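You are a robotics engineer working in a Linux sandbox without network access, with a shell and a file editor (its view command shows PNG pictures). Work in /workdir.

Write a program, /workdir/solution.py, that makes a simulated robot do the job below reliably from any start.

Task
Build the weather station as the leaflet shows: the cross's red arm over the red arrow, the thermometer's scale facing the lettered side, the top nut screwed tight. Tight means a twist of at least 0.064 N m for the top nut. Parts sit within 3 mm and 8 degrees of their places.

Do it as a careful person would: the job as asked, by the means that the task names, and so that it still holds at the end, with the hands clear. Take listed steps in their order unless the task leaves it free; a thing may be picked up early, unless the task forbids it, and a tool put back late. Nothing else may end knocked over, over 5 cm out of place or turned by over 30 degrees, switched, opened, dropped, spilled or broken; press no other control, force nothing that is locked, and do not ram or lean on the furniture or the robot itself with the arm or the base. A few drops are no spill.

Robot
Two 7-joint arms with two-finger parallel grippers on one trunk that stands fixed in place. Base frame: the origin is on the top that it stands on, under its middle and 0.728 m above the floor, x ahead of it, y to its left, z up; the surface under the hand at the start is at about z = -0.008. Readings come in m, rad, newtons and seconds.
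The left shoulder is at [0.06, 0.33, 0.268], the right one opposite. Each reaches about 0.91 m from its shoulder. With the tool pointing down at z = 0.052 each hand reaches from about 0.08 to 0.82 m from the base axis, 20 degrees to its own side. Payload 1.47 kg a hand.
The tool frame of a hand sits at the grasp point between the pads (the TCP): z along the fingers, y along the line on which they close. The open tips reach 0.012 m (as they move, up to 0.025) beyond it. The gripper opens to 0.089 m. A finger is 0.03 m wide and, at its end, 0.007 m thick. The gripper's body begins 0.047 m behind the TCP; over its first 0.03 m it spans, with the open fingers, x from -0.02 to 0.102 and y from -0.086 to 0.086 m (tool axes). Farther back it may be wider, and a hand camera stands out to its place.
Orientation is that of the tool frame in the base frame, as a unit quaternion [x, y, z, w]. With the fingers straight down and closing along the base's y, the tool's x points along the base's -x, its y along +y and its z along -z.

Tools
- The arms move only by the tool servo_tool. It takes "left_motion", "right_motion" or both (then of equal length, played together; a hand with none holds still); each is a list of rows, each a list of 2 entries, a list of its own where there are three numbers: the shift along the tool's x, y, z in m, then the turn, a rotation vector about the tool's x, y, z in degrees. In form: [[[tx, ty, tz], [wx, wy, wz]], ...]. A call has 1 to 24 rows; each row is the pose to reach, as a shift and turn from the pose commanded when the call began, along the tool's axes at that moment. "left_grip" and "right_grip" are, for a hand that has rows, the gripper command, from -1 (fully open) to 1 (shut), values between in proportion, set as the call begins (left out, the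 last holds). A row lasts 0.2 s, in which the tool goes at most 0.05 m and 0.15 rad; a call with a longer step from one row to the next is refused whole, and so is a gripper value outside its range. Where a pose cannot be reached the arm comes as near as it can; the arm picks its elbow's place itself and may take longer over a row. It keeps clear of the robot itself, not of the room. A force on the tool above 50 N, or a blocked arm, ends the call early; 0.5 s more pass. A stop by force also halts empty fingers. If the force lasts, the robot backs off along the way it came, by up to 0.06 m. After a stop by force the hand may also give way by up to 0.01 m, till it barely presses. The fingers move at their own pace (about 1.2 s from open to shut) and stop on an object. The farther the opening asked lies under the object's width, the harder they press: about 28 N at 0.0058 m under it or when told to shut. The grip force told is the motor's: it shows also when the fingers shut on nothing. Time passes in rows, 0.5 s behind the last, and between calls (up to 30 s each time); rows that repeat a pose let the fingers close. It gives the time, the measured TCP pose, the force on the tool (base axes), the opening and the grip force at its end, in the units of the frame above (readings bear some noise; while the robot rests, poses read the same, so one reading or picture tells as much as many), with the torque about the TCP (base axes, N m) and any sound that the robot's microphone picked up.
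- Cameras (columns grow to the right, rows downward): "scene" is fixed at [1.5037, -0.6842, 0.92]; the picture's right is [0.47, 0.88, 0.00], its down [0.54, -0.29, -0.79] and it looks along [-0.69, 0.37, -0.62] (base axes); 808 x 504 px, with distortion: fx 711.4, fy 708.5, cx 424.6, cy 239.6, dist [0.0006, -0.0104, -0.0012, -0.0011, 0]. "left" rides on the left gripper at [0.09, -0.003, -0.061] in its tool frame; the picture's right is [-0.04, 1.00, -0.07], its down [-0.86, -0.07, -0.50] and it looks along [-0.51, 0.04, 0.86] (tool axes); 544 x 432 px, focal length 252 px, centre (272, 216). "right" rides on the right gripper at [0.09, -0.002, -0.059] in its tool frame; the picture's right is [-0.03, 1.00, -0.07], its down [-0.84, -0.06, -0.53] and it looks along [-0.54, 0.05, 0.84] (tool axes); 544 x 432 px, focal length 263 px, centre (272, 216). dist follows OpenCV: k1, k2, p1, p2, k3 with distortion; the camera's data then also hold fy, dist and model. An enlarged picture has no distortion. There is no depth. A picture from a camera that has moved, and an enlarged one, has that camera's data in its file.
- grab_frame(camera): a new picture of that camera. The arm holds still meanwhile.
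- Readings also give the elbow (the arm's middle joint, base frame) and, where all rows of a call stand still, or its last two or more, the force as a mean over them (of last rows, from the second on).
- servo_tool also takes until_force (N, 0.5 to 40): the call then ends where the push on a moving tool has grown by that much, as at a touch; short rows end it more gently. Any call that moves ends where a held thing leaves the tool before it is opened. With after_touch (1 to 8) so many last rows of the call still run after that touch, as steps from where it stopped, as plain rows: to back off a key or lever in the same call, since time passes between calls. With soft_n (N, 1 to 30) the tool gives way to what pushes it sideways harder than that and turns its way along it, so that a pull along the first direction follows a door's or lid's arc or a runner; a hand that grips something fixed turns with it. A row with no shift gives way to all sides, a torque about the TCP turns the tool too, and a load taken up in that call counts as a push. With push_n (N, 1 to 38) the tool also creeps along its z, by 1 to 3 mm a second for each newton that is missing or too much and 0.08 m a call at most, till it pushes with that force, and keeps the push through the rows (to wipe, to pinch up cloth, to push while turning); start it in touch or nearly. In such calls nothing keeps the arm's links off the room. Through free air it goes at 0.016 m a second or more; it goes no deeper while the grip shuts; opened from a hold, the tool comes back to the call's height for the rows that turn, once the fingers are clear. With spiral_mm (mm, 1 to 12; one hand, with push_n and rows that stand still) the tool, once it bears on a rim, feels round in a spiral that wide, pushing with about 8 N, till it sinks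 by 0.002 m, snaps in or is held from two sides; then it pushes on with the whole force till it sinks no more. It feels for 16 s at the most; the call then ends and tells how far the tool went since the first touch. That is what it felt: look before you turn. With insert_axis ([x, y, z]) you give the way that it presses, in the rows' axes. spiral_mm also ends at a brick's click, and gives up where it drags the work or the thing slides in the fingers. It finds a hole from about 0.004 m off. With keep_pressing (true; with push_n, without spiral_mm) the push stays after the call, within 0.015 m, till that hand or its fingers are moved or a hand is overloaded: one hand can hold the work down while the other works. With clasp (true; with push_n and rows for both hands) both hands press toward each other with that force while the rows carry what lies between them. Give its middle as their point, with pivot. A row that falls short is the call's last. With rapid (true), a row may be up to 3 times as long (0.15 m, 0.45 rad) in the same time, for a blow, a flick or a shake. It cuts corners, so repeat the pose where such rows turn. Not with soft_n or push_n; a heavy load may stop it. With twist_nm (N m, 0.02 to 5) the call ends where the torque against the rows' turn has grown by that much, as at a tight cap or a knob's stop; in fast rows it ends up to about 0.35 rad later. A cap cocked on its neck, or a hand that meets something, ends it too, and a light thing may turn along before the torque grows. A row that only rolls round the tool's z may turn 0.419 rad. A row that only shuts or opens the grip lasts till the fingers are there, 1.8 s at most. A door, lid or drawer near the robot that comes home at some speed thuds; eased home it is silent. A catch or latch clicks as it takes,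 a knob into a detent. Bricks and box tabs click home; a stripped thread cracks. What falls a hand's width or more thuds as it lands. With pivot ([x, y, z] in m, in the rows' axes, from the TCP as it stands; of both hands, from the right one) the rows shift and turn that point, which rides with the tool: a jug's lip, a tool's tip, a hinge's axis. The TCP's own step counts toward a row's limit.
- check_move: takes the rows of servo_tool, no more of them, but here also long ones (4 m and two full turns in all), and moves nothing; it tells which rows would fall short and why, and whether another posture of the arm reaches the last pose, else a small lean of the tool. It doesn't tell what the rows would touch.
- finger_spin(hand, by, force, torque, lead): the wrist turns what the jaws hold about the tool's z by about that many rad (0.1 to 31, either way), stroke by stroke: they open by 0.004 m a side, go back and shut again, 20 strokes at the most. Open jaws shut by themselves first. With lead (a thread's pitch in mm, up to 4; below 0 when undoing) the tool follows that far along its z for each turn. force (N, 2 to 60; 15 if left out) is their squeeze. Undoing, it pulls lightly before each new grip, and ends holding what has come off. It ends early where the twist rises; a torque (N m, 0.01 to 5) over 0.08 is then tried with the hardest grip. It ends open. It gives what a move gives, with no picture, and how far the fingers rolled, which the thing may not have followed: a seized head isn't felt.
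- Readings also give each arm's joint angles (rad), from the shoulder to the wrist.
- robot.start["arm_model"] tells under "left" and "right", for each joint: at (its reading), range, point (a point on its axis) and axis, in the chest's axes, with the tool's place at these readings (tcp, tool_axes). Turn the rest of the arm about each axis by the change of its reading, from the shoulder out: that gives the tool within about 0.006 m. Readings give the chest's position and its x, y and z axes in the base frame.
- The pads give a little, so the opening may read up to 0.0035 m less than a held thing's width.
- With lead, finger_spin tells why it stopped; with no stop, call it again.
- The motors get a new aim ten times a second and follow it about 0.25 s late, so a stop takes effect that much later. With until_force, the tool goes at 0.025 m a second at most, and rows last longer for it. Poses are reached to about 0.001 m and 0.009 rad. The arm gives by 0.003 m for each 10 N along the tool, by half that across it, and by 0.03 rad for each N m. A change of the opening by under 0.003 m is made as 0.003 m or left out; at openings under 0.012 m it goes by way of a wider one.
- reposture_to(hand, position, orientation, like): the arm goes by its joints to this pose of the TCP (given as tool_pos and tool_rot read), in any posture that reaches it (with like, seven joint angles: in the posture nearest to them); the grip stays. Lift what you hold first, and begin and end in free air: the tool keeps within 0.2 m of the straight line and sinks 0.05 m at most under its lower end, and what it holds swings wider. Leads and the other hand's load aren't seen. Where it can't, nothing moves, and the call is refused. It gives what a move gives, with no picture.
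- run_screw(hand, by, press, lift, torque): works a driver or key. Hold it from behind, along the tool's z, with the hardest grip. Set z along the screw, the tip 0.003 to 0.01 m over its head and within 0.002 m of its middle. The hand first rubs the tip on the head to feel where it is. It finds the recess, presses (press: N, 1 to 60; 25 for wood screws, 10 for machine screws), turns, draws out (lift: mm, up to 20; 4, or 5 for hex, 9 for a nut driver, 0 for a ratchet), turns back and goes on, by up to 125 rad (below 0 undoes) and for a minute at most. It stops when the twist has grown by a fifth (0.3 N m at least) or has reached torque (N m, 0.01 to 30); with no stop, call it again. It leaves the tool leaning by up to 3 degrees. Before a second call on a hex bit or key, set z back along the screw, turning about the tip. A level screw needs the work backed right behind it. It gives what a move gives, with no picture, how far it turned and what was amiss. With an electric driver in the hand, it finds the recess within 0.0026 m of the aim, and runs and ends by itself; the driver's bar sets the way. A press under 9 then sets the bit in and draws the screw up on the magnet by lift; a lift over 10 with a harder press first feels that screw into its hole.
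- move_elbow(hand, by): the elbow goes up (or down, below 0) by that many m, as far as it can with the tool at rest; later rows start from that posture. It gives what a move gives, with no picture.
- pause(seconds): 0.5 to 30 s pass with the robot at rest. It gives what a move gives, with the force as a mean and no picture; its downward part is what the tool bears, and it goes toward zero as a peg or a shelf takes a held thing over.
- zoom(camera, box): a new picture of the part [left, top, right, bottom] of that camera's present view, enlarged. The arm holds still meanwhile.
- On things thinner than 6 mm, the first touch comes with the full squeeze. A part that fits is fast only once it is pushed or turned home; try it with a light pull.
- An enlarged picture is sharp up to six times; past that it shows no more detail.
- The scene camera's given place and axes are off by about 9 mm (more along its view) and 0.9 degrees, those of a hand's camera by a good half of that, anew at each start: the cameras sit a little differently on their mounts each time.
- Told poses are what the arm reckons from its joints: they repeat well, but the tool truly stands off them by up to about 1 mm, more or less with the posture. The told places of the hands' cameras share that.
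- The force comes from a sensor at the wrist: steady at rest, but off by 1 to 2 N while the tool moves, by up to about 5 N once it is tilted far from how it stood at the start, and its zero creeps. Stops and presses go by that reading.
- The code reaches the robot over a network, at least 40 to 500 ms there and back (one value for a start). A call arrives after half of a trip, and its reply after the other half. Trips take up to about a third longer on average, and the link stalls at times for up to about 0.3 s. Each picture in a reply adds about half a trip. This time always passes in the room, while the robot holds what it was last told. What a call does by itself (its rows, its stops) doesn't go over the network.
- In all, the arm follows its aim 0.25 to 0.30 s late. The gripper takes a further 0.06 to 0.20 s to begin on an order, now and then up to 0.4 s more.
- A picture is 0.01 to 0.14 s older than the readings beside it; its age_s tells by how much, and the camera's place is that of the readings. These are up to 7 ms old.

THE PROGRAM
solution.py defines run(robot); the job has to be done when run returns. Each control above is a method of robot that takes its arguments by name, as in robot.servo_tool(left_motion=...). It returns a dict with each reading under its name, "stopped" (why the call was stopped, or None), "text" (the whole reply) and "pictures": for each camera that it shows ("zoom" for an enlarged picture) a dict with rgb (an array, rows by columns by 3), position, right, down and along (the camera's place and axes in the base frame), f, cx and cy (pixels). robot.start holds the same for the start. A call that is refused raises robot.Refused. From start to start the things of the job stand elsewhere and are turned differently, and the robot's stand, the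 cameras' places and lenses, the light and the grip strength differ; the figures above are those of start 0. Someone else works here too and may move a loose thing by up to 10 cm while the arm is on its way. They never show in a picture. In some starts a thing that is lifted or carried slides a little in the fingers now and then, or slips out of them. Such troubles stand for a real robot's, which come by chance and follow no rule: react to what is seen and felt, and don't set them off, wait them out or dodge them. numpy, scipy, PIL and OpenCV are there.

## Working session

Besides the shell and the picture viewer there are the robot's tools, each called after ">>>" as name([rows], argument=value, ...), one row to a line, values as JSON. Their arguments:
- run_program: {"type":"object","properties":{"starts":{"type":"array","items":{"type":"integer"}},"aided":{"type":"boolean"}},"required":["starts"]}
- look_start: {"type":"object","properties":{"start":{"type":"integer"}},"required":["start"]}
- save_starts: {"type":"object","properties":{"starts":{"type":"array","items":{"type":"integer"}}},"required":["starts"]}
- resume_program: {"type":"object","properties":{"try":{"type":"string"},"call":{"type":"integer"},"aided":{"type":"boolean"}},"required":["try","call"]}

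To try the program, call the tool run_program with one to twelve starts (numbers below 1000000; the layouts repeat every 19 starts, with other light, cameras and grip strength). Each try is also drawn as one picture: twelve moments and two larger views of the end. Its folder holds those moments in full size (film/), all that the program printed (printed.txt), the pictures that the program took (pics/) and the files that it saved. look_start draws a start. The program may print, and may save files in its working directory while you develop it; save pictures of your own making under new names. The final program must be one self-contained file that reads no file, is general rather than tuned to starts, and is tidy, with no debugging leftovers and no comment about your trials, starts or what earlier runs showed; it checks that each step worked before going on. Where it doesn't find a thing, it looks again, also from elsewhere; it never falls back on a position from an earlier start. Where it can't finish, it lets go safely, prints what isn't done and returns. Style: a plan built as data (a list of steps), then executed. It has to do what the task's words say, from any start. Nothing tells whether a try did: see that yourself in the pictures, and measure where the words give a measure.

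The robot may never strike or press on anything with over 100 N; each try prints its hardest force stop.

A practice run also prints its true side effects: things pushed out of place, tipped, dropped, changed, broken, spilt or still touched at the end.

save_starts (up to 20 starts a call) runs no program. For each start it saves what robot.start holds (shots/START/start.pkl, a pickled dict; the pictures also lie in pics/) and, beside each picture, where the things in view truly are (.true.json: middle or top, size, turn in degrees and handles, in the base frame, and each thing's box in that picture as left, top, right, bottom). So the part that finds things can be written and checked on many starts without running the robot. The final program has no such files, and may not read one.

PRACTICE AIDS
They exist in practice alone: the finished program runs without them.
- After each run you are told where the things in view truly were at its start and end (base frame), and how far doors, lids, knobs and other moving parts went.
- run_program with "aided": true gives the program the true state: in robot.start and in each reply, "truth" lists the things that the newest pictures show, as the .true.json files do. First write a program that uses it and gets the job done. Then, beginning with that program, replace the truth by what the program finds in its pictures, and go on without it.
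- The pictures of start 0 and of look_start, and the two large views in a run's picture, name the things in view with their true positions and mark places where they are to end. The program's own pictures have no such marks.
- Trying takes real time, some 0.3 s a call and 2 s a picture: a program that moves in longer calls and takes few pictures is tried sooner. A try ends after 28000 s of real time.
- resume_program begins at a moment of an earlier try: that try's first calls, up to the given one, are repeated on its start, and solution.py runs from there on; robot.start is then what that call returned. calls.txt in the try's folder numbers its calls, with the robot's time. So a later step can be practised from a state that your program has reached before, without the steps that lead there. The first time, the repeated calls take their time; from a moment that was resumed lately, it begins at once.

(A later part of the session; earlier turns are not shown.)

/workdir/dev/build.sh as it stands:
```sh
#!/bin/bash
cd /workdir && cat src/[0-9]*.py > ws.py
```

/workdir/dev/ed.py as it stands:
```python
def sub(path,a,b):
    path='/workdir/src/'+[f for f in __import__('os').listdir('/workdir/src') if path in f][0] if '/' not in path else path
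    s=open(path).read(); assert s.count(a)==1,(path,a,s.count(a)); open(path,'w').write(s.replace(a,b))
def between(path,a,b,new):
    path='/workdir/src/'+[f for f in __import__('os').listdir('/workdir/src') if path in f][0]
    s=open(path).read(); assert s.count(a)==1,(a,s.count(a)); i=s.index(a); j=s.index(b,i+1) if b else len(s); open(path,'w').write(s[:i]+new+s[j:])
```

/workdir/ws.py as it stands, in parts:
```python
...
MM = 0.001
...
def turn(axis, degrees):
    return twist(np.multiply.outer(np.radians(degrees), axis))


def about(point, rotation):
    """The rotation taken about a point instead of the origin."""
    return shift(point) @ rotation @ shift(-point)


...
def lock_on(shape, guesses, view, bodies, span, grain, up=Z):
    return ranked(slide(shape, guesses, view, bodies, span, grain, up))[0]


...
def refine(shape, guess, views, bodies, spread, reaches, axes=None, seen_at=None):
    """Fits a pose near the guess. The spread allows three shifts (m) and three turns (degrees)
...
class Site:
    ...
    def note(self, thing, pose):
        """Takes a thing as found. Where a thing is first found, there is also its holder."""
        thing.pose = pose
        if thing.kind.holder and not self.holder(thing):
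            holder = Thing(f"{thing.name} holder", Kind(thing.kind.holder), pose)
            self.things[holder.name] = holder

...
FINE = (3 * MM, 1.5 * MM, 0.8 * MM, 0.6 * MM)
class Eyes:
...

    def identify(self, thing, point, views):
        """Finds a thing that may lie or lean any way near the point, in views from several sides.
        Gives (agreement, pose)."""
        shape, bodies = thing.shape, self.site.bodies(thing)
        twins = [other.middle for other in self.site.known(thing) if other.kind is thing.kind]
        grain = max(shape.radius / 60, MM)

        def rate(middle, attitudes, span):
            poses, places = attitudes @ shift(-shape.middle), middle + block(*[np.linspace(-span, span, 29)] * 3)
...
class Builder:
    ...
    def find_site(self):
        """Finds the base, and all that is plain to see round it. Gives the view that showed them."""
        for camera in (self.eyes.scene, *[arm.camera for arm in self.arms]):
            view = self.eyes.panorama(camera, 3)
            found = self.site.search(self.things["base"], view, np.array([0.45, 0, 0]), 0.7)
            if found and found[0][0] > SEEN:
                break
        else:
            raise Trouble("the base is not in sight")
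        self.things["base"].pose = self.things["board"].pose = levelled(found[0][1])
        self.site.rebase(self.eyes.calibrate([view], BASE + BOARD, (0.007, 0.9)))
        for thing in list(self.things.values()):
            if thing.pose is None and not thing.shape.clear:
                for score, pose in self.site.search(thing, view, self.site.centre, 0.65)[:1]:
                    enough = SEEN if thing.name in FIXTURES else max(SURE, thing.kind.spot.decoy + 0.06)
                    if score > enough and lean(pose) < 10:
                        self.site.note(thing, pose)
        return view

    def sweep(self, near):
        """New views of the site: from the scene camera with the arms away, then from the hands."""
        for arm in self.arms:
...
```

```bash
cd /workdir; cat > /tmp/e.py <<'E'
from ed import *
sub('70','''    def identify(self, thing, point, views):''','''    def sharpen(self, thing, view):
        """Corrects the pose of a large thing on the table, which a search gives only roughly."""
        guesses = about(thing.middle, turn(Z, np.arange(-4, 5))) @ thing.pose
        locked = lock_on(thing.shape, guesses, view, [], 0.02, 2 * MM)[1]
        thing.pose = refine(thing.shape, locked, [view], [], (0.01, 0.01, 0.001, 0.3, 0.3, 3), (6 * MM, *FINE))

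    def identify(self, thing, point, views):''')
sub('80','''                        self.site.note(thing, pose)
        return view
''','''                        self.site.note(thing, pose)
        if self.things["leaflet"].pose is not None:
            self.eyes.sharpen(self.things["leaflet"], view)
        return view
''')
E
dev/py /tmp/e.py; bash dev/build.sh; awk 'length>120' src/*.py; export OMP_NUM_THREADS=1 OPENBLAS_NUM_THREADS=1; (timeout 570 dev/py sp.py 0 > /tmp/l0.txt 2>&1 &  timeout 570 dev/py sp.py 1 > /tmp/l1.txt 2>&1; wait); cat /tmp/l0.txt /tmp/l1.txt; cat dev/wrapper.py | head -60
```

```text
020_start110 ['ok', '-'] ranks [7, 0] of 53 26
032_start409 ['ok', '-'] ranks [0, 3] of 51 25
import sys; sys.path.insert(0,'/workdir/dev')
import rec
def run(robot): rec.run(robot)
```

```bash
cd /workdir; cp -r src src_bak_0109; cp ws.py solution.py; python -c "import solution"; wc solution.py
```

```text
  2223  13537 114326 solution.py
```

>>> run_program(starts=[433,434,435,436,437,438,439,440,441,442,443,444])

```text
start 433: the program ran to its end; ended at 1079 s after 405 calls; force stops 0; side effects: none; picture: runs/038_start433/film.png
truly, at the start (base frame, m): mast middle [0.344, -0.166, 0.084], turned 75.0 degrees; direction cross middle [0.321, -0.348, 0.013], turned -88.0 degrees; spacer middle [0.624, -0.101, 0.013], turned 69.0 degrees; wind vane middle [0.538, -0.33, 0.018], turned 16.0 degrees; spacer middle [0.527, 0.282, 0.013], turned 61.0 degrees; wind cup rotor middle [0.633, 0.281, 0.019], turned -24.0 degrees; rain tube middle [0.389, 0.459, 0.033], turned 142.0 degrees; rain funnel middle [0.645, 0.119, 0.02], turned -93.0 degrees; thermometer middle [0.442, 0.216, 0.054], turned -104.0 degrees; top nut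 middle [0.546, 0.374, 0.013], turned 83.0 degrees; leaflet middle [0.221, 0.136, 0.129], turned 73.0 degrees; grey work board middle [0.5, 0.0, 0.01], turned 76.0 degrees; weather station base middle [0.481, 0.005, 0.019], turned 76.0 degrees
truly, at the end (base frame, m): mast middle [0.481, 0.005, 0.09], turned -17.0 degrees; direction cross middle [0.481, 0.005, 0.083], turned 74.0 degrees; spacer middle [0.481, 0.005, 0.131], turned 81.0 degrees; wind vane middle [0.482, 0.006, 0.12], turned 43.0 degrees; spacer middle [0.481, 0.006, 0.099], turned 14.0 degrees; wind cup rotor middle [0.488, -0.007, 0.153], turned -60.0 degrees; rain tube middle [0.455, -0.097, 0.052], turned -22.0 degrees; rain funnel middle [0.456, -0.097, 0.095], turned -107.0 degrees; thermometer middle [0.507, 0.107, 0.06], turned 75.0 degrees; top nut middle [0.481, 0.005, 0.164], turned 28.0 degrees
The mast is in its place.
The cross is in its place.
The lower spacer is in its place.
Trouble: the right arm did not get through: stopped in row 5 (right hand): the held thing left the tool; the commanded pose is now the measured one
The vane is in its place.
The upper spacer is in its place.
The rotor is in its place.
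The nut is in its place.
The tube is in its place.
The funnel is in its place.
The thermometer is in its place.
The weather station is built.

start 434: the program ran to its end; ended at 806 s after 315 calls; force stops 0; side effects: none; picture: runs/038_start434/film.png
truly, at the start (base frame, m): mast middle [0.422, -0.208, 0.079], turned -89.0 degrees; direction cross middle [0.449, -0.351, 0.008], turned 47.0 degrees; spacer middle [0.507, -0.192, 0.008], turned -74.0 degrees; wind vane middle [0.662, -0.316, 0.013], turned 71.0 degrees; spacer middle [0.46, 0.221, 0.008], turned 68.0 degrees; wind cup rotor middle [0.609, 0.334, 0.013], turned 109.0 degrees; rain tube middle [0.365, 0.353, 0.037], turned -106.0 degrees; rain funnel middle [0.289, 0.248, 0.006], turned -102.0 degrees; thermometer middle [0.415, 0.187, 0.049], turned -89.0 degrees; top nut middle [0.601, 0.137, 0.008], turned -31.0 degrees; leaflet middle [0.211, -0.072, 0.123], turned 93.0 degrees; weather station base middle [0.508, -0.006, 0.014], turned 91.0 degrees; grey work board middle [0.528, -0.006, 0.005], turned 91.0 degrees
truly, at the end (base frame, m): mast middle [0.51, -0.006, 0.085], turned 0.0 degrees; direction cross middle [0.51, -0.005, 0.078], turned 91.0 degrees; spacer middle [0.51, -0.005, 0.093], turned -60.0 degrees; wind vane middle [0.51, -0.005, 0.114], turned 105.0 degrees; spacer middle [0.51, -0.006, 0.125], turned 53.0 degrees; wind cup rotor middle [0.515, 0.008, 0.147], turned 71.0 degrees; rain tube middle [0.51, -0.111, 0.047], turned 169.0 degrees; rain funnel middle [0.511, -0.111, 0.09], turned -163.0 degrees; thermometer middle [0.51, 0.1, 0.055], turned 91.0 degrees; top nut middle [0.51, -0.006, 0.159], turned -45.0 degrees; orange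 t-shirt middle [0.286, 0.582, 0.001], its own corners (two of the hem, then the upper outer ends) [[0.256, 0.691, 0.004], [0.332, 0.691, -0.002], [0.352, 0.613, 0.0], [0.222, 0.61, 0.001]], the middle of its top edge [0.279, 0.693, 0.0], 28% lying open
The mast is in its place.
The cross is in its place.
The lower spacer is in its place.
The vane is in its place.
The upper spacer is in its place.
The rotor is in its place.
The nut is in its place.
The tube is in its place.
The funnel is in its place.
The thermometer is in its place.
The weather station is built.

start 435: the program ran to its end; ended at 1112 s after 417 calls; force stops 0; side effects: none; picture: runs/038_start435/film.png
truly, at the start (base frame, m): mast middle [0.421, -0.513, 0.079], turned 3.0 degrees; direction cross middle [0.444, -0.674, 0.008], turned 149.0 degrees; spacer middle [0.597, -0.313, 0.008], turned 85.0 degrees; wind vane middle [0.636, -0.55, 0.013], turned -31.0 degrees; spacer middle [0.376, -0.19, 0.008], turned 51.0 degrees; wind cup rotor middle [0.631, -0.009, 0.014], turned -24.0 degrees; rain tube middle [0.448, -0.059, 0.037], turned 148.0 degrees; rain funnel middle [0.631, -0.194, 0.015], turned -92.0 degrees; thermometer middle [0.407, -0.118, 0.049], turned -88.0 degrees; top nut middle [0.395, -0.263, 0.008], turned 95.0 degrees; leaflet middle [0.22, -0.255, 0.123], turned 92.0 degrees; weather station base middle [0.504, -0.31, 0.014], turned 92.0 degrees; grey work board middle [0.524, -0.309, 0.005], turned 92.0 degrees; orange t-shirt middle [0.27, 0.274, 0.001], its own corners (two of the hem, then the upper outer ends) [[0.238, 0.382, 0.004], [0.314, 0.384, -0.002], [0.335, 0.306, 0.0], [0.206, 0.301, 0.001]], the middle of its top edge [0.261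, 0.385, 0.0], 28% lying open
truly, at the end (base frame, m): mast middle [0.503, -0.31, 0.085], turned -2.0 degrees; direction cross middle [0.503, -0.309, 0.078], turned 87.0 degrees; spacer middle [0.504, -0.31, 0.094], turned 79.0 degrees; wind vane middle [0.504, -0.31, 0.114], turned -18.0 degrees; spacer middle [0.503, -0.31, 0.125], turned 17.0 degrees; wind cup rotor middle [0.51, -0.322, 0.147], turned -63.0 degrees; rain tube middle [0.507, -0.414, 0.047], turned 57.0 degrees; rain funnel middle [0.507, -0.415, 0.09], turned -150.0 degrees; thermometer middle [0.5, -0.205, 0.055], turned 91.0 degrees; top nut middle [0.503, -0.31, 0.159], turned 87.0 degrees; leaflet middle [0.22, -0.255, 0.123], turned 92.0 degrees
The mast is in its place.
Trouble: the right arm did not get through: stopped in row 12 (right hand): the held thing left the tool; the commanded pose is now the measured one
The cross is in its place.
The lower spacer is in its place.
The vane is in its place.
The upper spacer is in its place.
The rotor is in its place.
Trouble: the nut has to be taken another way
Trouble: the nut has to be taken another way
The nut is in its place.
The tube is in its place.
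The funnel is in its place.
The thermometer is in its place.
The weather station is built.

start 436: the program ran to its end; ended at 1029 s after 404 calls; force stops 0; side effects: none; picture: runs/038_start436/film.png
truly, at the start (base frame, m): mast middle [0.426, -0.236, 0.08], turned -172.0 degrees; direction cross middle [0.427, -0.381, 0.009], turned -87.0 degrees; spacer middle [0.687, -0.008, 0.009], turned -69.0 degrees; wind vane middle [0.64, -0.311, 0.014], turned 151.0 degrees; spacer middle [0.471, 0.177, 0.009], turned -161.0 degrees; wind cup rotor middle [0.612, 0.257, 0.015], turned -169.0 degrees; rain tube middle [0.472, 0.318, 0.038], turned -3.0 degrees; rain funnel middle [0.351, 0.332, 0.013], turned -126.0 degrees; thermometer middle [0.426, 0.159, 0.05], turned -90.0 degrees; top nut middle [0.451, 0.417, 0.0], turned 88.0 degrees; leaflet middle [0.221, 0.026, 0.125], turned 94.0 degrees; weather station base middle [0.516, -0.036, 0.015], turned 90.0 degrees; grey work board middle [0.536, -0.036, 0.006], turned 90.0 degrees
truly, at the end (base frame, m): mast middle [0.516, -0.036, 0.086], turned 176.0 degrees; direction cross middle [0.516, -0.036, 0.079], turned 87.0 degrees; spacer middle [0.516, -0.036, 0.127], turned -72.0 degrees; wind vane middle [0.515, -0.036, 0.116], turned 179.0 degrees; spacer middle [0.516, -0.036, 0.095], turned -179.0 degrees; wind cup rotor middle [0.502, -0.032, 0.149], turned 162.0 degrees; rain tube middle [0.515, -0.142, 0.048], turned 162.0 degrees; rain funnel middle [0.515, -0.142, 0.091], turned 160.0 degrees; thermometer middle [0.517, 0.069, 0.056], turned 89.0 degrees; top nut middle [0.516, -0.036, 0.16], turned 12.0 degrees; orange t-shirt middle [0.304, 0.555, 0.003],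 its own corners (two of the hem, then the upper outer ends) [[0.276, 0.665, 0.005], [0.352, 0.664, 0.0], [0.37, 0.585, 0.001], [0.241, 0.585, 0.003]], the middle of its top edge [0.3, 0.667, 0.001], 28% lying open
The mast is in its place.
Trouble: the right arm did not get through: stopped in row 5 (right hand): the held thing left the tool; the commanded pose is now the measured one
The cross is in its place.
The lower spacer is in its place.
The vane is in its place.
The upper spacer is in its place.
The rotor is in its place.
The nut is in its place.
The tube is in its place.
The funnel is in its place.
The thermometer is in its place.
The weather station is built.

start 437: the program ran to its end; ended at 1274 s after 573 calls; force stops 0; side effects: none; picture: runs/038_start437/film.png
truly, at the start (base frame, m): mast middle [0.3, -0.055, 0.08], turned -178.0 degrees; direction cross middle [0.16, -0.079, 0.009], turned -135.0 degrees; spacer middle [0.447, -0.205, 0.009], turned 130.0 degrees; wind vane middle [0.27, -0.307, 0.014], turned 173.0 degrees; spacer middle [0.697, -0.17, 0.009], turned -159.0 degrees; wind cup rotor middle [0.897, -0.17, 0.015], turned -44.0 degrees; rain tube middle [0.599, 0.026, 0.038], turned 50.0 degrees; rain funnel middle [0.769, -0.042, 0.016], turned 95.0 degrees; thermometer middle [0.689, 0.009, 0.05], turned -169.0 degrees; top nut middle [0.751, 0.063, 0.009], turned -95.0 degrees; leaflet middle [0.48, 0.171, 0.125], turned 9.0 degrees; weather station base middle [0.512, -0.111, 0.015], turned 9.0 degrees; grey work board middle [0.515, -0.131, 0.006], turned 9.0 degrees
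truly, at the end (base frame, m): mast middle [0.512, -0.112, 0.086], turned -175.0 degrees; direction cross middle [0.511, -0.111, 0.079], turned 5.0 degrees; spacer middle [0.512, -0.112, 0.095], turned 135.0 degrees; wind vane middle [0.511, -0.112, 0.116], turned -160.0 degrees; spacer middle [0.512, -0.112, 0.127], turned -157.0 degrees; wind cup rotor middle [0.514, -0.098, 0.149], turned 81.0 degrees; rain tube middle [0.408, -0.129, 0.048], turned -104.0 degrees; rain funnel middle [0.408, -0.129, 0.091], turned 29.0 degrees; thermometer middle [0.615, -0.095, 0.056], turned 9.0 degrees; top nut middle [0.512, -0.112, 0.16], turned -115.0 degrees; toy crane crank middle [0.443, 0.617, 0.17], turned to -0.0 degrees (shut 0.0, open 720.0); toy crane jib middle [0.457, 0.579, 0.137], turned to 0.0 degrees (shut 0.0, open 90.0)
truly, parts that move: toy crane crank turns from 0 (shut) to 720 (open) degrees: -0 at the start, -0 to -0 on the way, -0 at the end; toy crane jib turns from 0 (shut) to 90 (open) degrees: 0 at the start, 0 to 0 on the way, 0 at the end
The mast is in its place.
The cross is in its place.
The lower spacer is in its place.
The vane is in its place.
The upper spacer is in its place.
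The rotor is in its place.
Trouble: the nut has moved in the fingers
Trouble: the nut has to be taken anew
Trouble: the nut was not where it had been
The nut is in its place.
The tube is in its place.
The funnel is in its place.
Trouble: the thermometer has to be taken another way
Trouble: the thermometer did not go home
The thermometer is in its place.
The weather station is built.

start 438: the program ran to its end; ended at 929 s after 334 calls; force stops 0; side effects: none; picture: runs/038_start438/film.png
truly, at the start (base frame, m): mast middle [0.4, -0.563, 0.081], turned -100.0 degrees; direction cross middle [0.376, -0.703, 0.01], turned -112.0 degrees; spacer middle [0.501, -0.54, 0.01], turned 14.0 degrees; wind vane middle [0.63, -0.64, 0.015], turned 67.0 degrees; spacer middle [0.648, -0.301, 0.01], turned 79.0 degrees; wind cup rotor middle [0.674, 0.008, 0.016], turned -10.0 degrees; rain tube middle [0.452, 0.084, 0.031], turned -63.0 degrees; rain funnel middle [0.438, -0.022, 0.018], turned 75.0 degrees; thermometer middle [0.418, -0.169, 0.051], turned -93.0 degrees; top nut middle [0.654, -0.118, 0.01], turned -143.0 degrees; weather station base middle [0.499, -0.368, 0.016], turned 87.0 degrees; leaflet middle [0.229, -0.285, 0.126], turned 85.0 degrees; grey work board middle [0.519, -0.369, 0.008], turned 87.0 degrees; orange t-shirt middle [0.314, 0.233, 0.004], its own corners (two of the hem, then the upper outer ends) [[0.292, 0.344, 0.007], [0.367, 0.339, 0.001], [0.382, 0.26, 0.002], [0.252, 0.265, 0.004]], the middle of its top edge [0.315, 0.344, 0.002], 28% lying open
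truly, at the end (base frame, m): mast middle [0.499, -0.368, 0.087], turned -6.0 degrees; direction cross middle [0.499, -0.368, 0.08], turned 86.0 degrees; spacer middle [0.499, -0.368, 0.128], turned 39.0 degrees; wind vane middle [0.499, -0.367, 0.117], turned 86.0 degrees; spacer middle [0.5, -0.368, 0.096], turned 72.0 degrees; wind cup rotor middle [0.508, -0.379, 0.15], turned -52.0 degrees; rain tube middle [0.494, -0.473, 0.05], turned -127.0 degrees; rain funnel middle [0.494, -0.473, 0.093], turned 12.0 degrees; thermometer middle [0.504, -0.262, 0.057], turned 87.0 degrees; top nut middle [0.499, -0.368, 0.161], turned -170.0 degrees; leaflet middle [0.229, -0.285, 0.126], turned 85.0 degrees
The mast is in its place.
The cross is in its place.
The lower spacer is in its place.
The vane is in its place.
The upper spacer is in its place.
The rotor is in its place.
The nut is in its place.
The tube is in its place.
The funnel is in its place.
The thermometer is in its place.
The weather station is built.

start 439: the program ran to its end; ended at 777 s after 315 calls; force stops 0; side effects: none; picture: runs/038_start439/film.png
truly, at the start (base frame, m): mast middle [0.358, -0.298, 0.083], turned 160.0 degrees; direction cross middle [0.289, -0.435, 0.011], turned 100.0 degrees; spacer middle [0.531, -0.262, 0.011], turned -31.0 degrees; wind vane middle [0.488, -0.44, 0.016], turned 58.0 degrees; spacer middle [0.543, 0.249, 0.011], turned 99.0 degrees; wind cup rotor middle [0.721, 0.235, 0.017], turned 117.0 degrees; rain tube middle [0.535, 0.056, 0.041], turned 53.0 degrees; rain funnel middle [0.591, 0.316, 0.01], turned 122.0 degrees; thermometer middle [0.449, 0.087, 0.052], turned -103.0 degrees; top nut middle [0.475, 0.256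, 0.011], turned -8.0 degrees; leaflet middle [0.207, -0.025, 0.127], turned 68.0 degrees; weather station base middle [0.492, -0.124, 0.017], turned 77.0 degrees; grey work board middle [0.511, -0.128, 0.009], turned 77.0 degrees
truly, at the end (base frame, m): mast middle [0.492, -0.123, 0.089], turned 165.0 degrees; direction cross middle [0.491, -0.124, 0.081], turned 76.0 degrees; spacer middle [0.492, -0.124, 0.129], turned -17.0 degrees; wind vane middle [0.492, -0.123, 0.118], turned 98.0 degrees; spacer middle [0.492, -0.123, 0.097], turned 60.0 degrees; wind cup rotor middle [0.496, -0.11, 0.151], turned 74.0 degrees; rain tube middle [0.468, -0.226, 0.051], turned 1.0 degrees; rain funnel middle [0.468, -0.226, 0.094], turned 65.0 degrees; thermometer middle [0.516, -0.021, 0.058], turned 77.0 degrees; top nut middle [0.492, -0.124, 0.163], turned -46.0 degrees; orange t-shirt middle [0.421, 0.501, 0.005], its own corners (two of the hem, then the upper outer ends) [[0.419, 0.614, 0.008], [0.492, 0.595, 0.002], [0.492, 0.515, 0.004], [0.366, 0.544, 0.005]], the middle of its top edge [0.442, 0.61, 0.004], 28% lying open
The mast is in its place.
The cross is in its place.
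The lower spacer is in its place.
The vane is in its place.
The upper spacer is in its place.
The rotor is in its place.
The nut is in its place.
The tube is in its place.
The funnel is in its place.
The thermometer is in its place.
The weather station is built.

start 440: the program ran to its end; ended at 811 s after 338 calls; force stops 0; side effects: none; picture: runs/038_start440/film.png
truly, at the start (base frame, m): mast middle [0.371, -0.204, 0.086], turned 178.0 degrees; direction cross middle [0.312, -0.372, 0.015], turned -133.0 degrees; spacer middle [0.402, -0.161, 0.015], turned 122.0 degrees; wind vane middle [0.549, -0.426, 0.02], turned -34.0 degrees; spacer middle [0.338, 0.25, 0.006], turned 129.0 degrees; wind cup rotor middle [0.685, 0.347, 0.02], turned -18.0 degrees; rain tube middle [0.438, 0.121, 0.044], turned -79.0 degrees; rain funnel middle [0.619, 0.182, 0.022], turned -42.0 degrees; thermometer middle [0.438, 0.185, 0.056], turned -100.0 degrees; top nut middle [0.571, 0.414, 0.006], turned -115.0 degrees; weather station base middle [0.494, -0.022, 0.021], turned 80.0 degrees; grey work board middle [0.513, -0.026, 0.012], turned 80.0 degrees; leaflet middle [0.197, -0.021, 0.13], turned 88.0 degrees
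truly, at the end (base frame, m): mast middle [0.493, -0.022, 0.092], turned -101.0 degrees; direction cross middle [0.493, -0.022, 0.085], turned 79.0 degrees; spacer middle [0.494, -0.022, 0.1], turned 123.0 degrees; wind vane middle [0.494, -0.022, 0.121], turned 3.0 degrees; spacer middle [0.494, -0.022, 0.132], turned 101.0 degrees; wind cup rotor middle [0.501, -0.034, 0.154], turned -59.0 degrees; rain tube middle [0.476, -0.126, 0.054], turned -100.0 degrees; rain funnel middle [0.477, -0.126, 0.097], turned -37.0 degrees; thermometer middle [0.512, 0.081, 0.062], turned 80.0 degrees; top nut middle [0.493, -0.022, 0.166], turned -161.0 degrees; orange t-shirt middle [0.385, 0.597, 0.008], its own corners (two of the hem, then the upper outer ends) [[0.376, 0.71, 0.011], [0.45, 0.696, 0.005], [0.455, 0.615, 0.007], [0.327, 0.636, 0.008]], the middle of its top edge [0.399, 0.707, 0.007], 28% lying open
The mast is in its place.
The cross is in its place.
The lower spacer is in its place.
The vane is in its place.
The upper spacer is in its place.
The rotor is in its place.
The nut is in its place.
The tube is in its place.
The funnel is in its place.
The thermometer is in its place.
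The weather station is built.

start 441: the program ran to its end; ended at 1000 s after 398 calls; force stops 0; side effects: none; picture: runs/038_start441/film.png
truly, at the start (base frame, m): mast middle [0.536, -0.214, 0.082], turned -38.0 degrees; direction cross middle [0.631, -0.317, 0.011], turned 100.0 degrees; spacer middle [0.541, 0.098, 0.011], turned 59.0 degrees; wind vane middle [0.765, -0.207, 0.016], turned -125.0 degrees; spacer middle [0.267, -0.05, 0.011], turned 165.0 degrees; wind cup rotor middle [0.281, 0.193, 0.017], turned 147.0 degrees; rain tube middle [0.074, 0.238, 0.032], turned -46.0 degrees; rain funnel middle [0.391, 0.147, 0.019], turned -80.0 degrees; thermometer middle [0.226, 0.03, 0.052], turned -38.0 degrees; top nut middle [0.16, 0.174, 0.011], turned 106.0 degrees; leaflet middle [0.246, -0.281, 0.127], turned 134.0 degrees; weather station base middle [0.435, -0.02, 0.017], turned 142.0 degrees; grey work board middle [0.447, -0.004, 0.009], turned 142.0 degrees
truly, at the end (base frame, m): mast middle [0.435, -0.02, 0.088], turned -40.0 degrees; direction cross middle [0.435, -0.02, 0.081], turned 141.0 degrees; spacer middle [0.435, -0.02, 0.097], turned 57.0 degrees; wind vane middle [0.434, -0.02, 0.118], turned -100.0 degrees; spacer middle [0.434, -0.02, 0.129], turned 154.0 degrees; wind cup rotor middle [0.426, -0.008, 0.151], turned 126.0 degrees; rain tube middle [0.518, -0.085, 0.051], turned -68.0 degrees; rain funnel middle [0.518, -0.085, 0.094], turned -89.0 degrees; thermometer middle [0.352, 0.045, 0.058], turned 142.0 degrees; top nut middle [0.435, -0.02, 0.162], turned 68.0 degrees; leaflet middle [0.247, -0.281, 0.127], turned 133.0 degrees
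The mast is in its place.
The cross is in its place.
Trouble: the lower spacer was not where it had been
The lower spacer is in its place.
Trouble: no arm can bring the vane to its place
Trouble: no arm can bring the vane to its place
The vane is in its place.
The upper spacer is in its place.
The rotor is in its place.
The nut is in its place.
The tube is in its place.
The funnel is in its place.
The thermometer is in its place.
The weather station is built.

start 442: the program ran to its end; ended at 763 s after 301 calls; force stops 0; side effects: none; picture: runs/038_start442/film.png
truly, at the start (base frame, m): mast middle [0.371, -0.174, 0.079], turned 75.0 degrees; direction cross middle [0.313, -0.274, 0.008], turned -176.0 degrees; spacer middle [0.553, -0.207, 0.008], turned -16.0 degrees; wind vane middle [0.549, -0.294, 0.013], turned -102.0 degrees; spacer middle [0.645, 0.215, 0.008], turned 179.0 degrees; wind cup rotor middle [0.505, 0.276, 0.013], turned -146.0 degrees; rain tube middle [0.379, 0.197, 0.037], turned 44.0 degrees; rain funnel middle [0.394, 0.349, 0.015], turned 145.0 degrees; thermometer middle [0.425, 0.218, 0.049], turned -98.0 degrees; top nut middle [0.59, 0.159, 0.008], turned -124.0 degrees; leaflet middle [0.192, 0.115, 0.123], turned 81.0 degrees; weather station base middle [0.488, 0.012, 0.014], turned 82.0 degrees; grey work board middle [0.508, 0.009, 0.005], turned 82.0 degrees
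truly, at the end (base frame, m): mast middle [0.488, 0.012, 0.085], turned 78.0 degrees; direction cross middle [0.488, 0.012, 0.078], turned 79.0 degrees; spacer middle [0.488, 0.012, 0.125], turned 2.0 degrees; wind vane middle [0.488, 0.012, 0.114], turned -63.0 degrees; spacer middle [0.488, 0.012, 0.093], turned 151.0 degrees; wind cup rotor middle [0.474, 0.011, 0.147], turned -176.0 degrees; rain tube middle [0.473, -0.093, 0.047], turned 48.0 degrees; rain funnel middle [0.472, -0.093, 0.09], turned 121.0 degrees; thermometer middle [0.502, 0.116, 0.055], turned 82.0 degrees; top nut middle [0.488, 0.012, 0.159], turned -147.0 degrees
The mast is in its place.
The cross is in its place.
The lower spacer is in its place.
The vane is in its place.
The upper spacer is in its place.
The rotor is in its place.
The nut is in its place.
The tube is in its place.
The funnel is in its place.
The thermometer is in its place.
The weather station is built.

start 443: the program ran to its end; ended at 882 s after 338 calls; force stops 0; side effects: none; picture: runs/038_start443/film.png
truly, at the start (base frame, m): mast middle [0.346, -0.197, 0.086], turned 173.0 degrees; direction cross middle [0.363, -0.377, 0.015], turned 141.0 degrees; spacer middle [0.602, -0.18, 0.015], turned -40.0 degrees; wind vane middle [0.495, -0.41, 0.02], turned 168.0 degrees; spacer middle [0.475, 0.175, 0.015], turned 22.0 degrees; wind cup rotor middle [0.621, 0.134, 0.021], turned -50.0 degrees; rain tube middle [0.446, 0.299, 0.044], turned -52.0 degrees; rain funnel middle [0.587, 0.416, 0.013], turned 172.0 degrees; thermometer middle [0.443, 0.186, 0.056], turned -104.0 degrees; top nut middle [0.686, 0.222, 0.015], turned -160.0 degrees; weather station base middle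 [0.482, -0.026, 0.021], turned 76.0 degrees; grey work board middle [0.502, -0.03, 0.012], turned 76.0 degrees; leaflet middle [0.181, 0.038, 0.13], turned 73.0 degrees
truly, at the end (base frame, m): mast middle [0.482, -0.025, 0.092], turned 164.0 degrees; direction cross middle [0.482, -0.025, 0.085], turned 75.0 degrees; spacer middle [0.482, -0.026, 0.101], turned -26.0 degrees; wind vane middle [0.481, -0.026, 0.121], turned -153.0 degrees; spacer middle [0.482, -0.026, 0.132], turned 7.0 degrees; wind cup rotor middle [0.485, -0.039, 0.154], turned -77.0 degrees; rain tube middle [0.455, -0.127, 0.054], turned -99.0 degrees; rain funnel middle [0.455, -0.128, 0.097], turned 113.0 degrees; thermometer middle [0.508, 0.076, 0.062], turned 76.0 degrees; top nut middle [0.482, -0.025, 0.166], turned 165.0 degrees; orange t-shirt middle [0.423, 0.6, 0.008], its own corners (two of the hem, then the upper outer ends) [[0.423, 0.713, 0.011], [0.496, 0.693, 0.005], [0.494, 0.613, 0.007], [0.368, 0.644, 0.008]], the middle of its top edge [0.446, 0.709, 0.007], 28% lying open
The mast is in its place.
The cross is in its place.
The lower spacer is in its place.
The vane is in its place.
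The upper spacer is in its place.
The rotor is in its place.
The nut is in its place.
The tube is in its place.
The funnel is in its place.
The thermometer is in its place.
The weather station is built.

start 444: the program ran to its end; ended at 803 s after 327 calls; force stops 0; side effects: none; picture: runs/038_start444/film.png
truly, at the start (base frame, m): mast middle [0.388, -0.18, 0.087], turned 170.0 degrees; direction cross middle [0.449, -0.312, 0.016], turned 111.0 degrees; spacer middle [0.566, 0.011, 0.016], turned 162.0 degrees; wind vane middle [0.593, -0.371, 0.021], turned 178.0 degrees; spacer middle [0.367, 0.315, 0.007], turned 33.0 degrees; wind cup rotor middle [0.605, 0.378, 0.022], turned 117.0 degrees; rain tube middle [0.393, 0.125, 0.045], turned -154.0 degrees; rain funnel middle [0.452, 0.395, 0.023], turned 176.0 degrees; thermometer middle [0.429, 0.213, 0.057], turned -96.0 degrees; top nut middle [0.314, 0.304, 0.007], turned -32.0 degrees; leaflet middle [0.216, -0.012, 0.131], turned 85.0 degrees; weather station base middle [0.499, 0.009, 0.022], turned 84.0 degrees; grey work board middle [0.518, 0.007, 0.013], turned 84.0 degrees
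truly, at the end (base frame, m): mast middle [0.499, 0.01, 0.093], turned 172.0 degrees; direction cross middle [0.499, 0.009, 0.086], turned 81.0 degrees; spacer middle [0.498, 0.009, 0.134], turned 145.0 degrees; wind vane middle [0.499, 0.009, 0.123], turned -140.0 degrees; spacer middle [0.499, 0.009, 0.102], turned -5.0 degrees; wind cup rotor middle [0.501, 0.023, 0.155], turned 81.0 degrees; rain tube middle [0.488, -0.095, 0.055], turned 38.0 degrees; rain funnel middle [0.488, -0.095, 0.098], turned 106.0 degrees; thermometer middle [0.509, 0.114, 0.063], turned 84.0 degrees; top nut middle [0.499, 0.01, 0.167], turned -70.0 degrees; orange t-shirt middle [0.348, 0.62, 0.01], its own corners (two of the hem, then the upper outer ends) [[0.332, 0.732, 0.012], [0.407, 0.723, 0.006], [0.417, 0.642, 0.008], [0.288, 0.655, 0.01]], the middle of its top edge [0.355, 0.731, 0.008], 28% lying open
The mast is in its place.
The cross is in its place.
The lower spacer is in its place.
The vane is in its place.
Trouble: there is no clear way for the left arm
The upper spacer is in its place.
The rotor is in its place.
The nut is in its place.
The tube is in its place.
The funnel is in its place.
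The thermometer is in its place.
The weather station is built.
```

View /workdir/runs/038_start437/film.png

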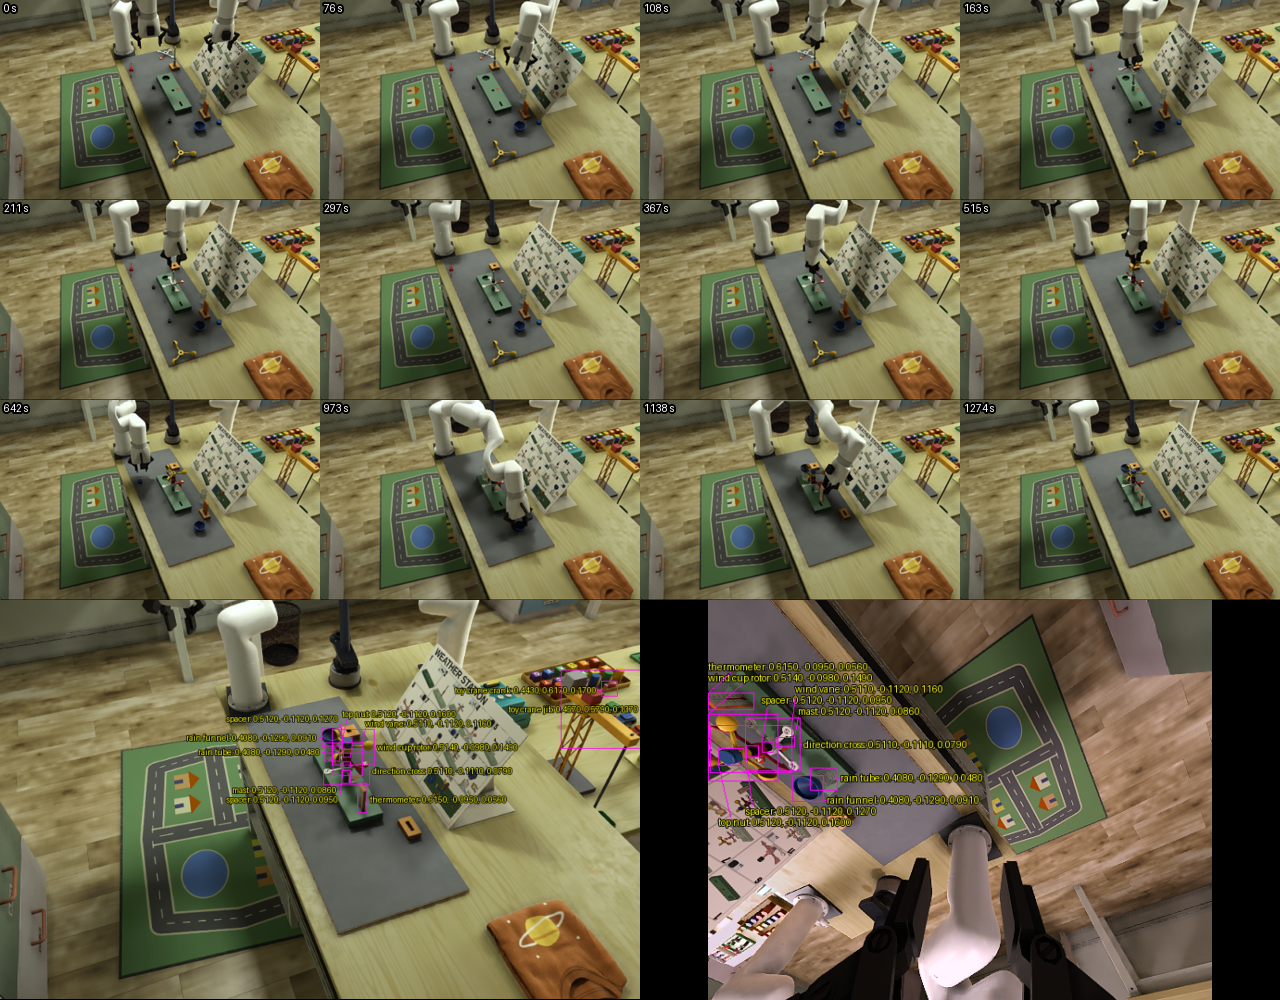

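```bash
cd /workdir; ls runs/038_start437 runs/038_start437/film; grep -h -A1 finger_spin runs/038_start43[37]/calls.txt | cut -c1-400
```

```text
runs/038_start437:
calls.txt
film
film.png
pics
printed.txt
solution.py

runs/038_start437/film:
00_0s.png
01_76s.png
02_108s.png
03_163s.png
04_211s.png
05_297s.png
06_367s.png
07_515s.png
08_642s.png
09_973s.png
10_1138s.png
11_1274s.png
313 803.6 s finger_spin
314 867.0 s finger_spin
315 891.4 s finger_spin
316 892.4 s servo_tool
--
331 769.4 s finger_spin
332 831.7 s finger_spin
333 854.8 s finger_spin
334 855.6 s servo_tool
```

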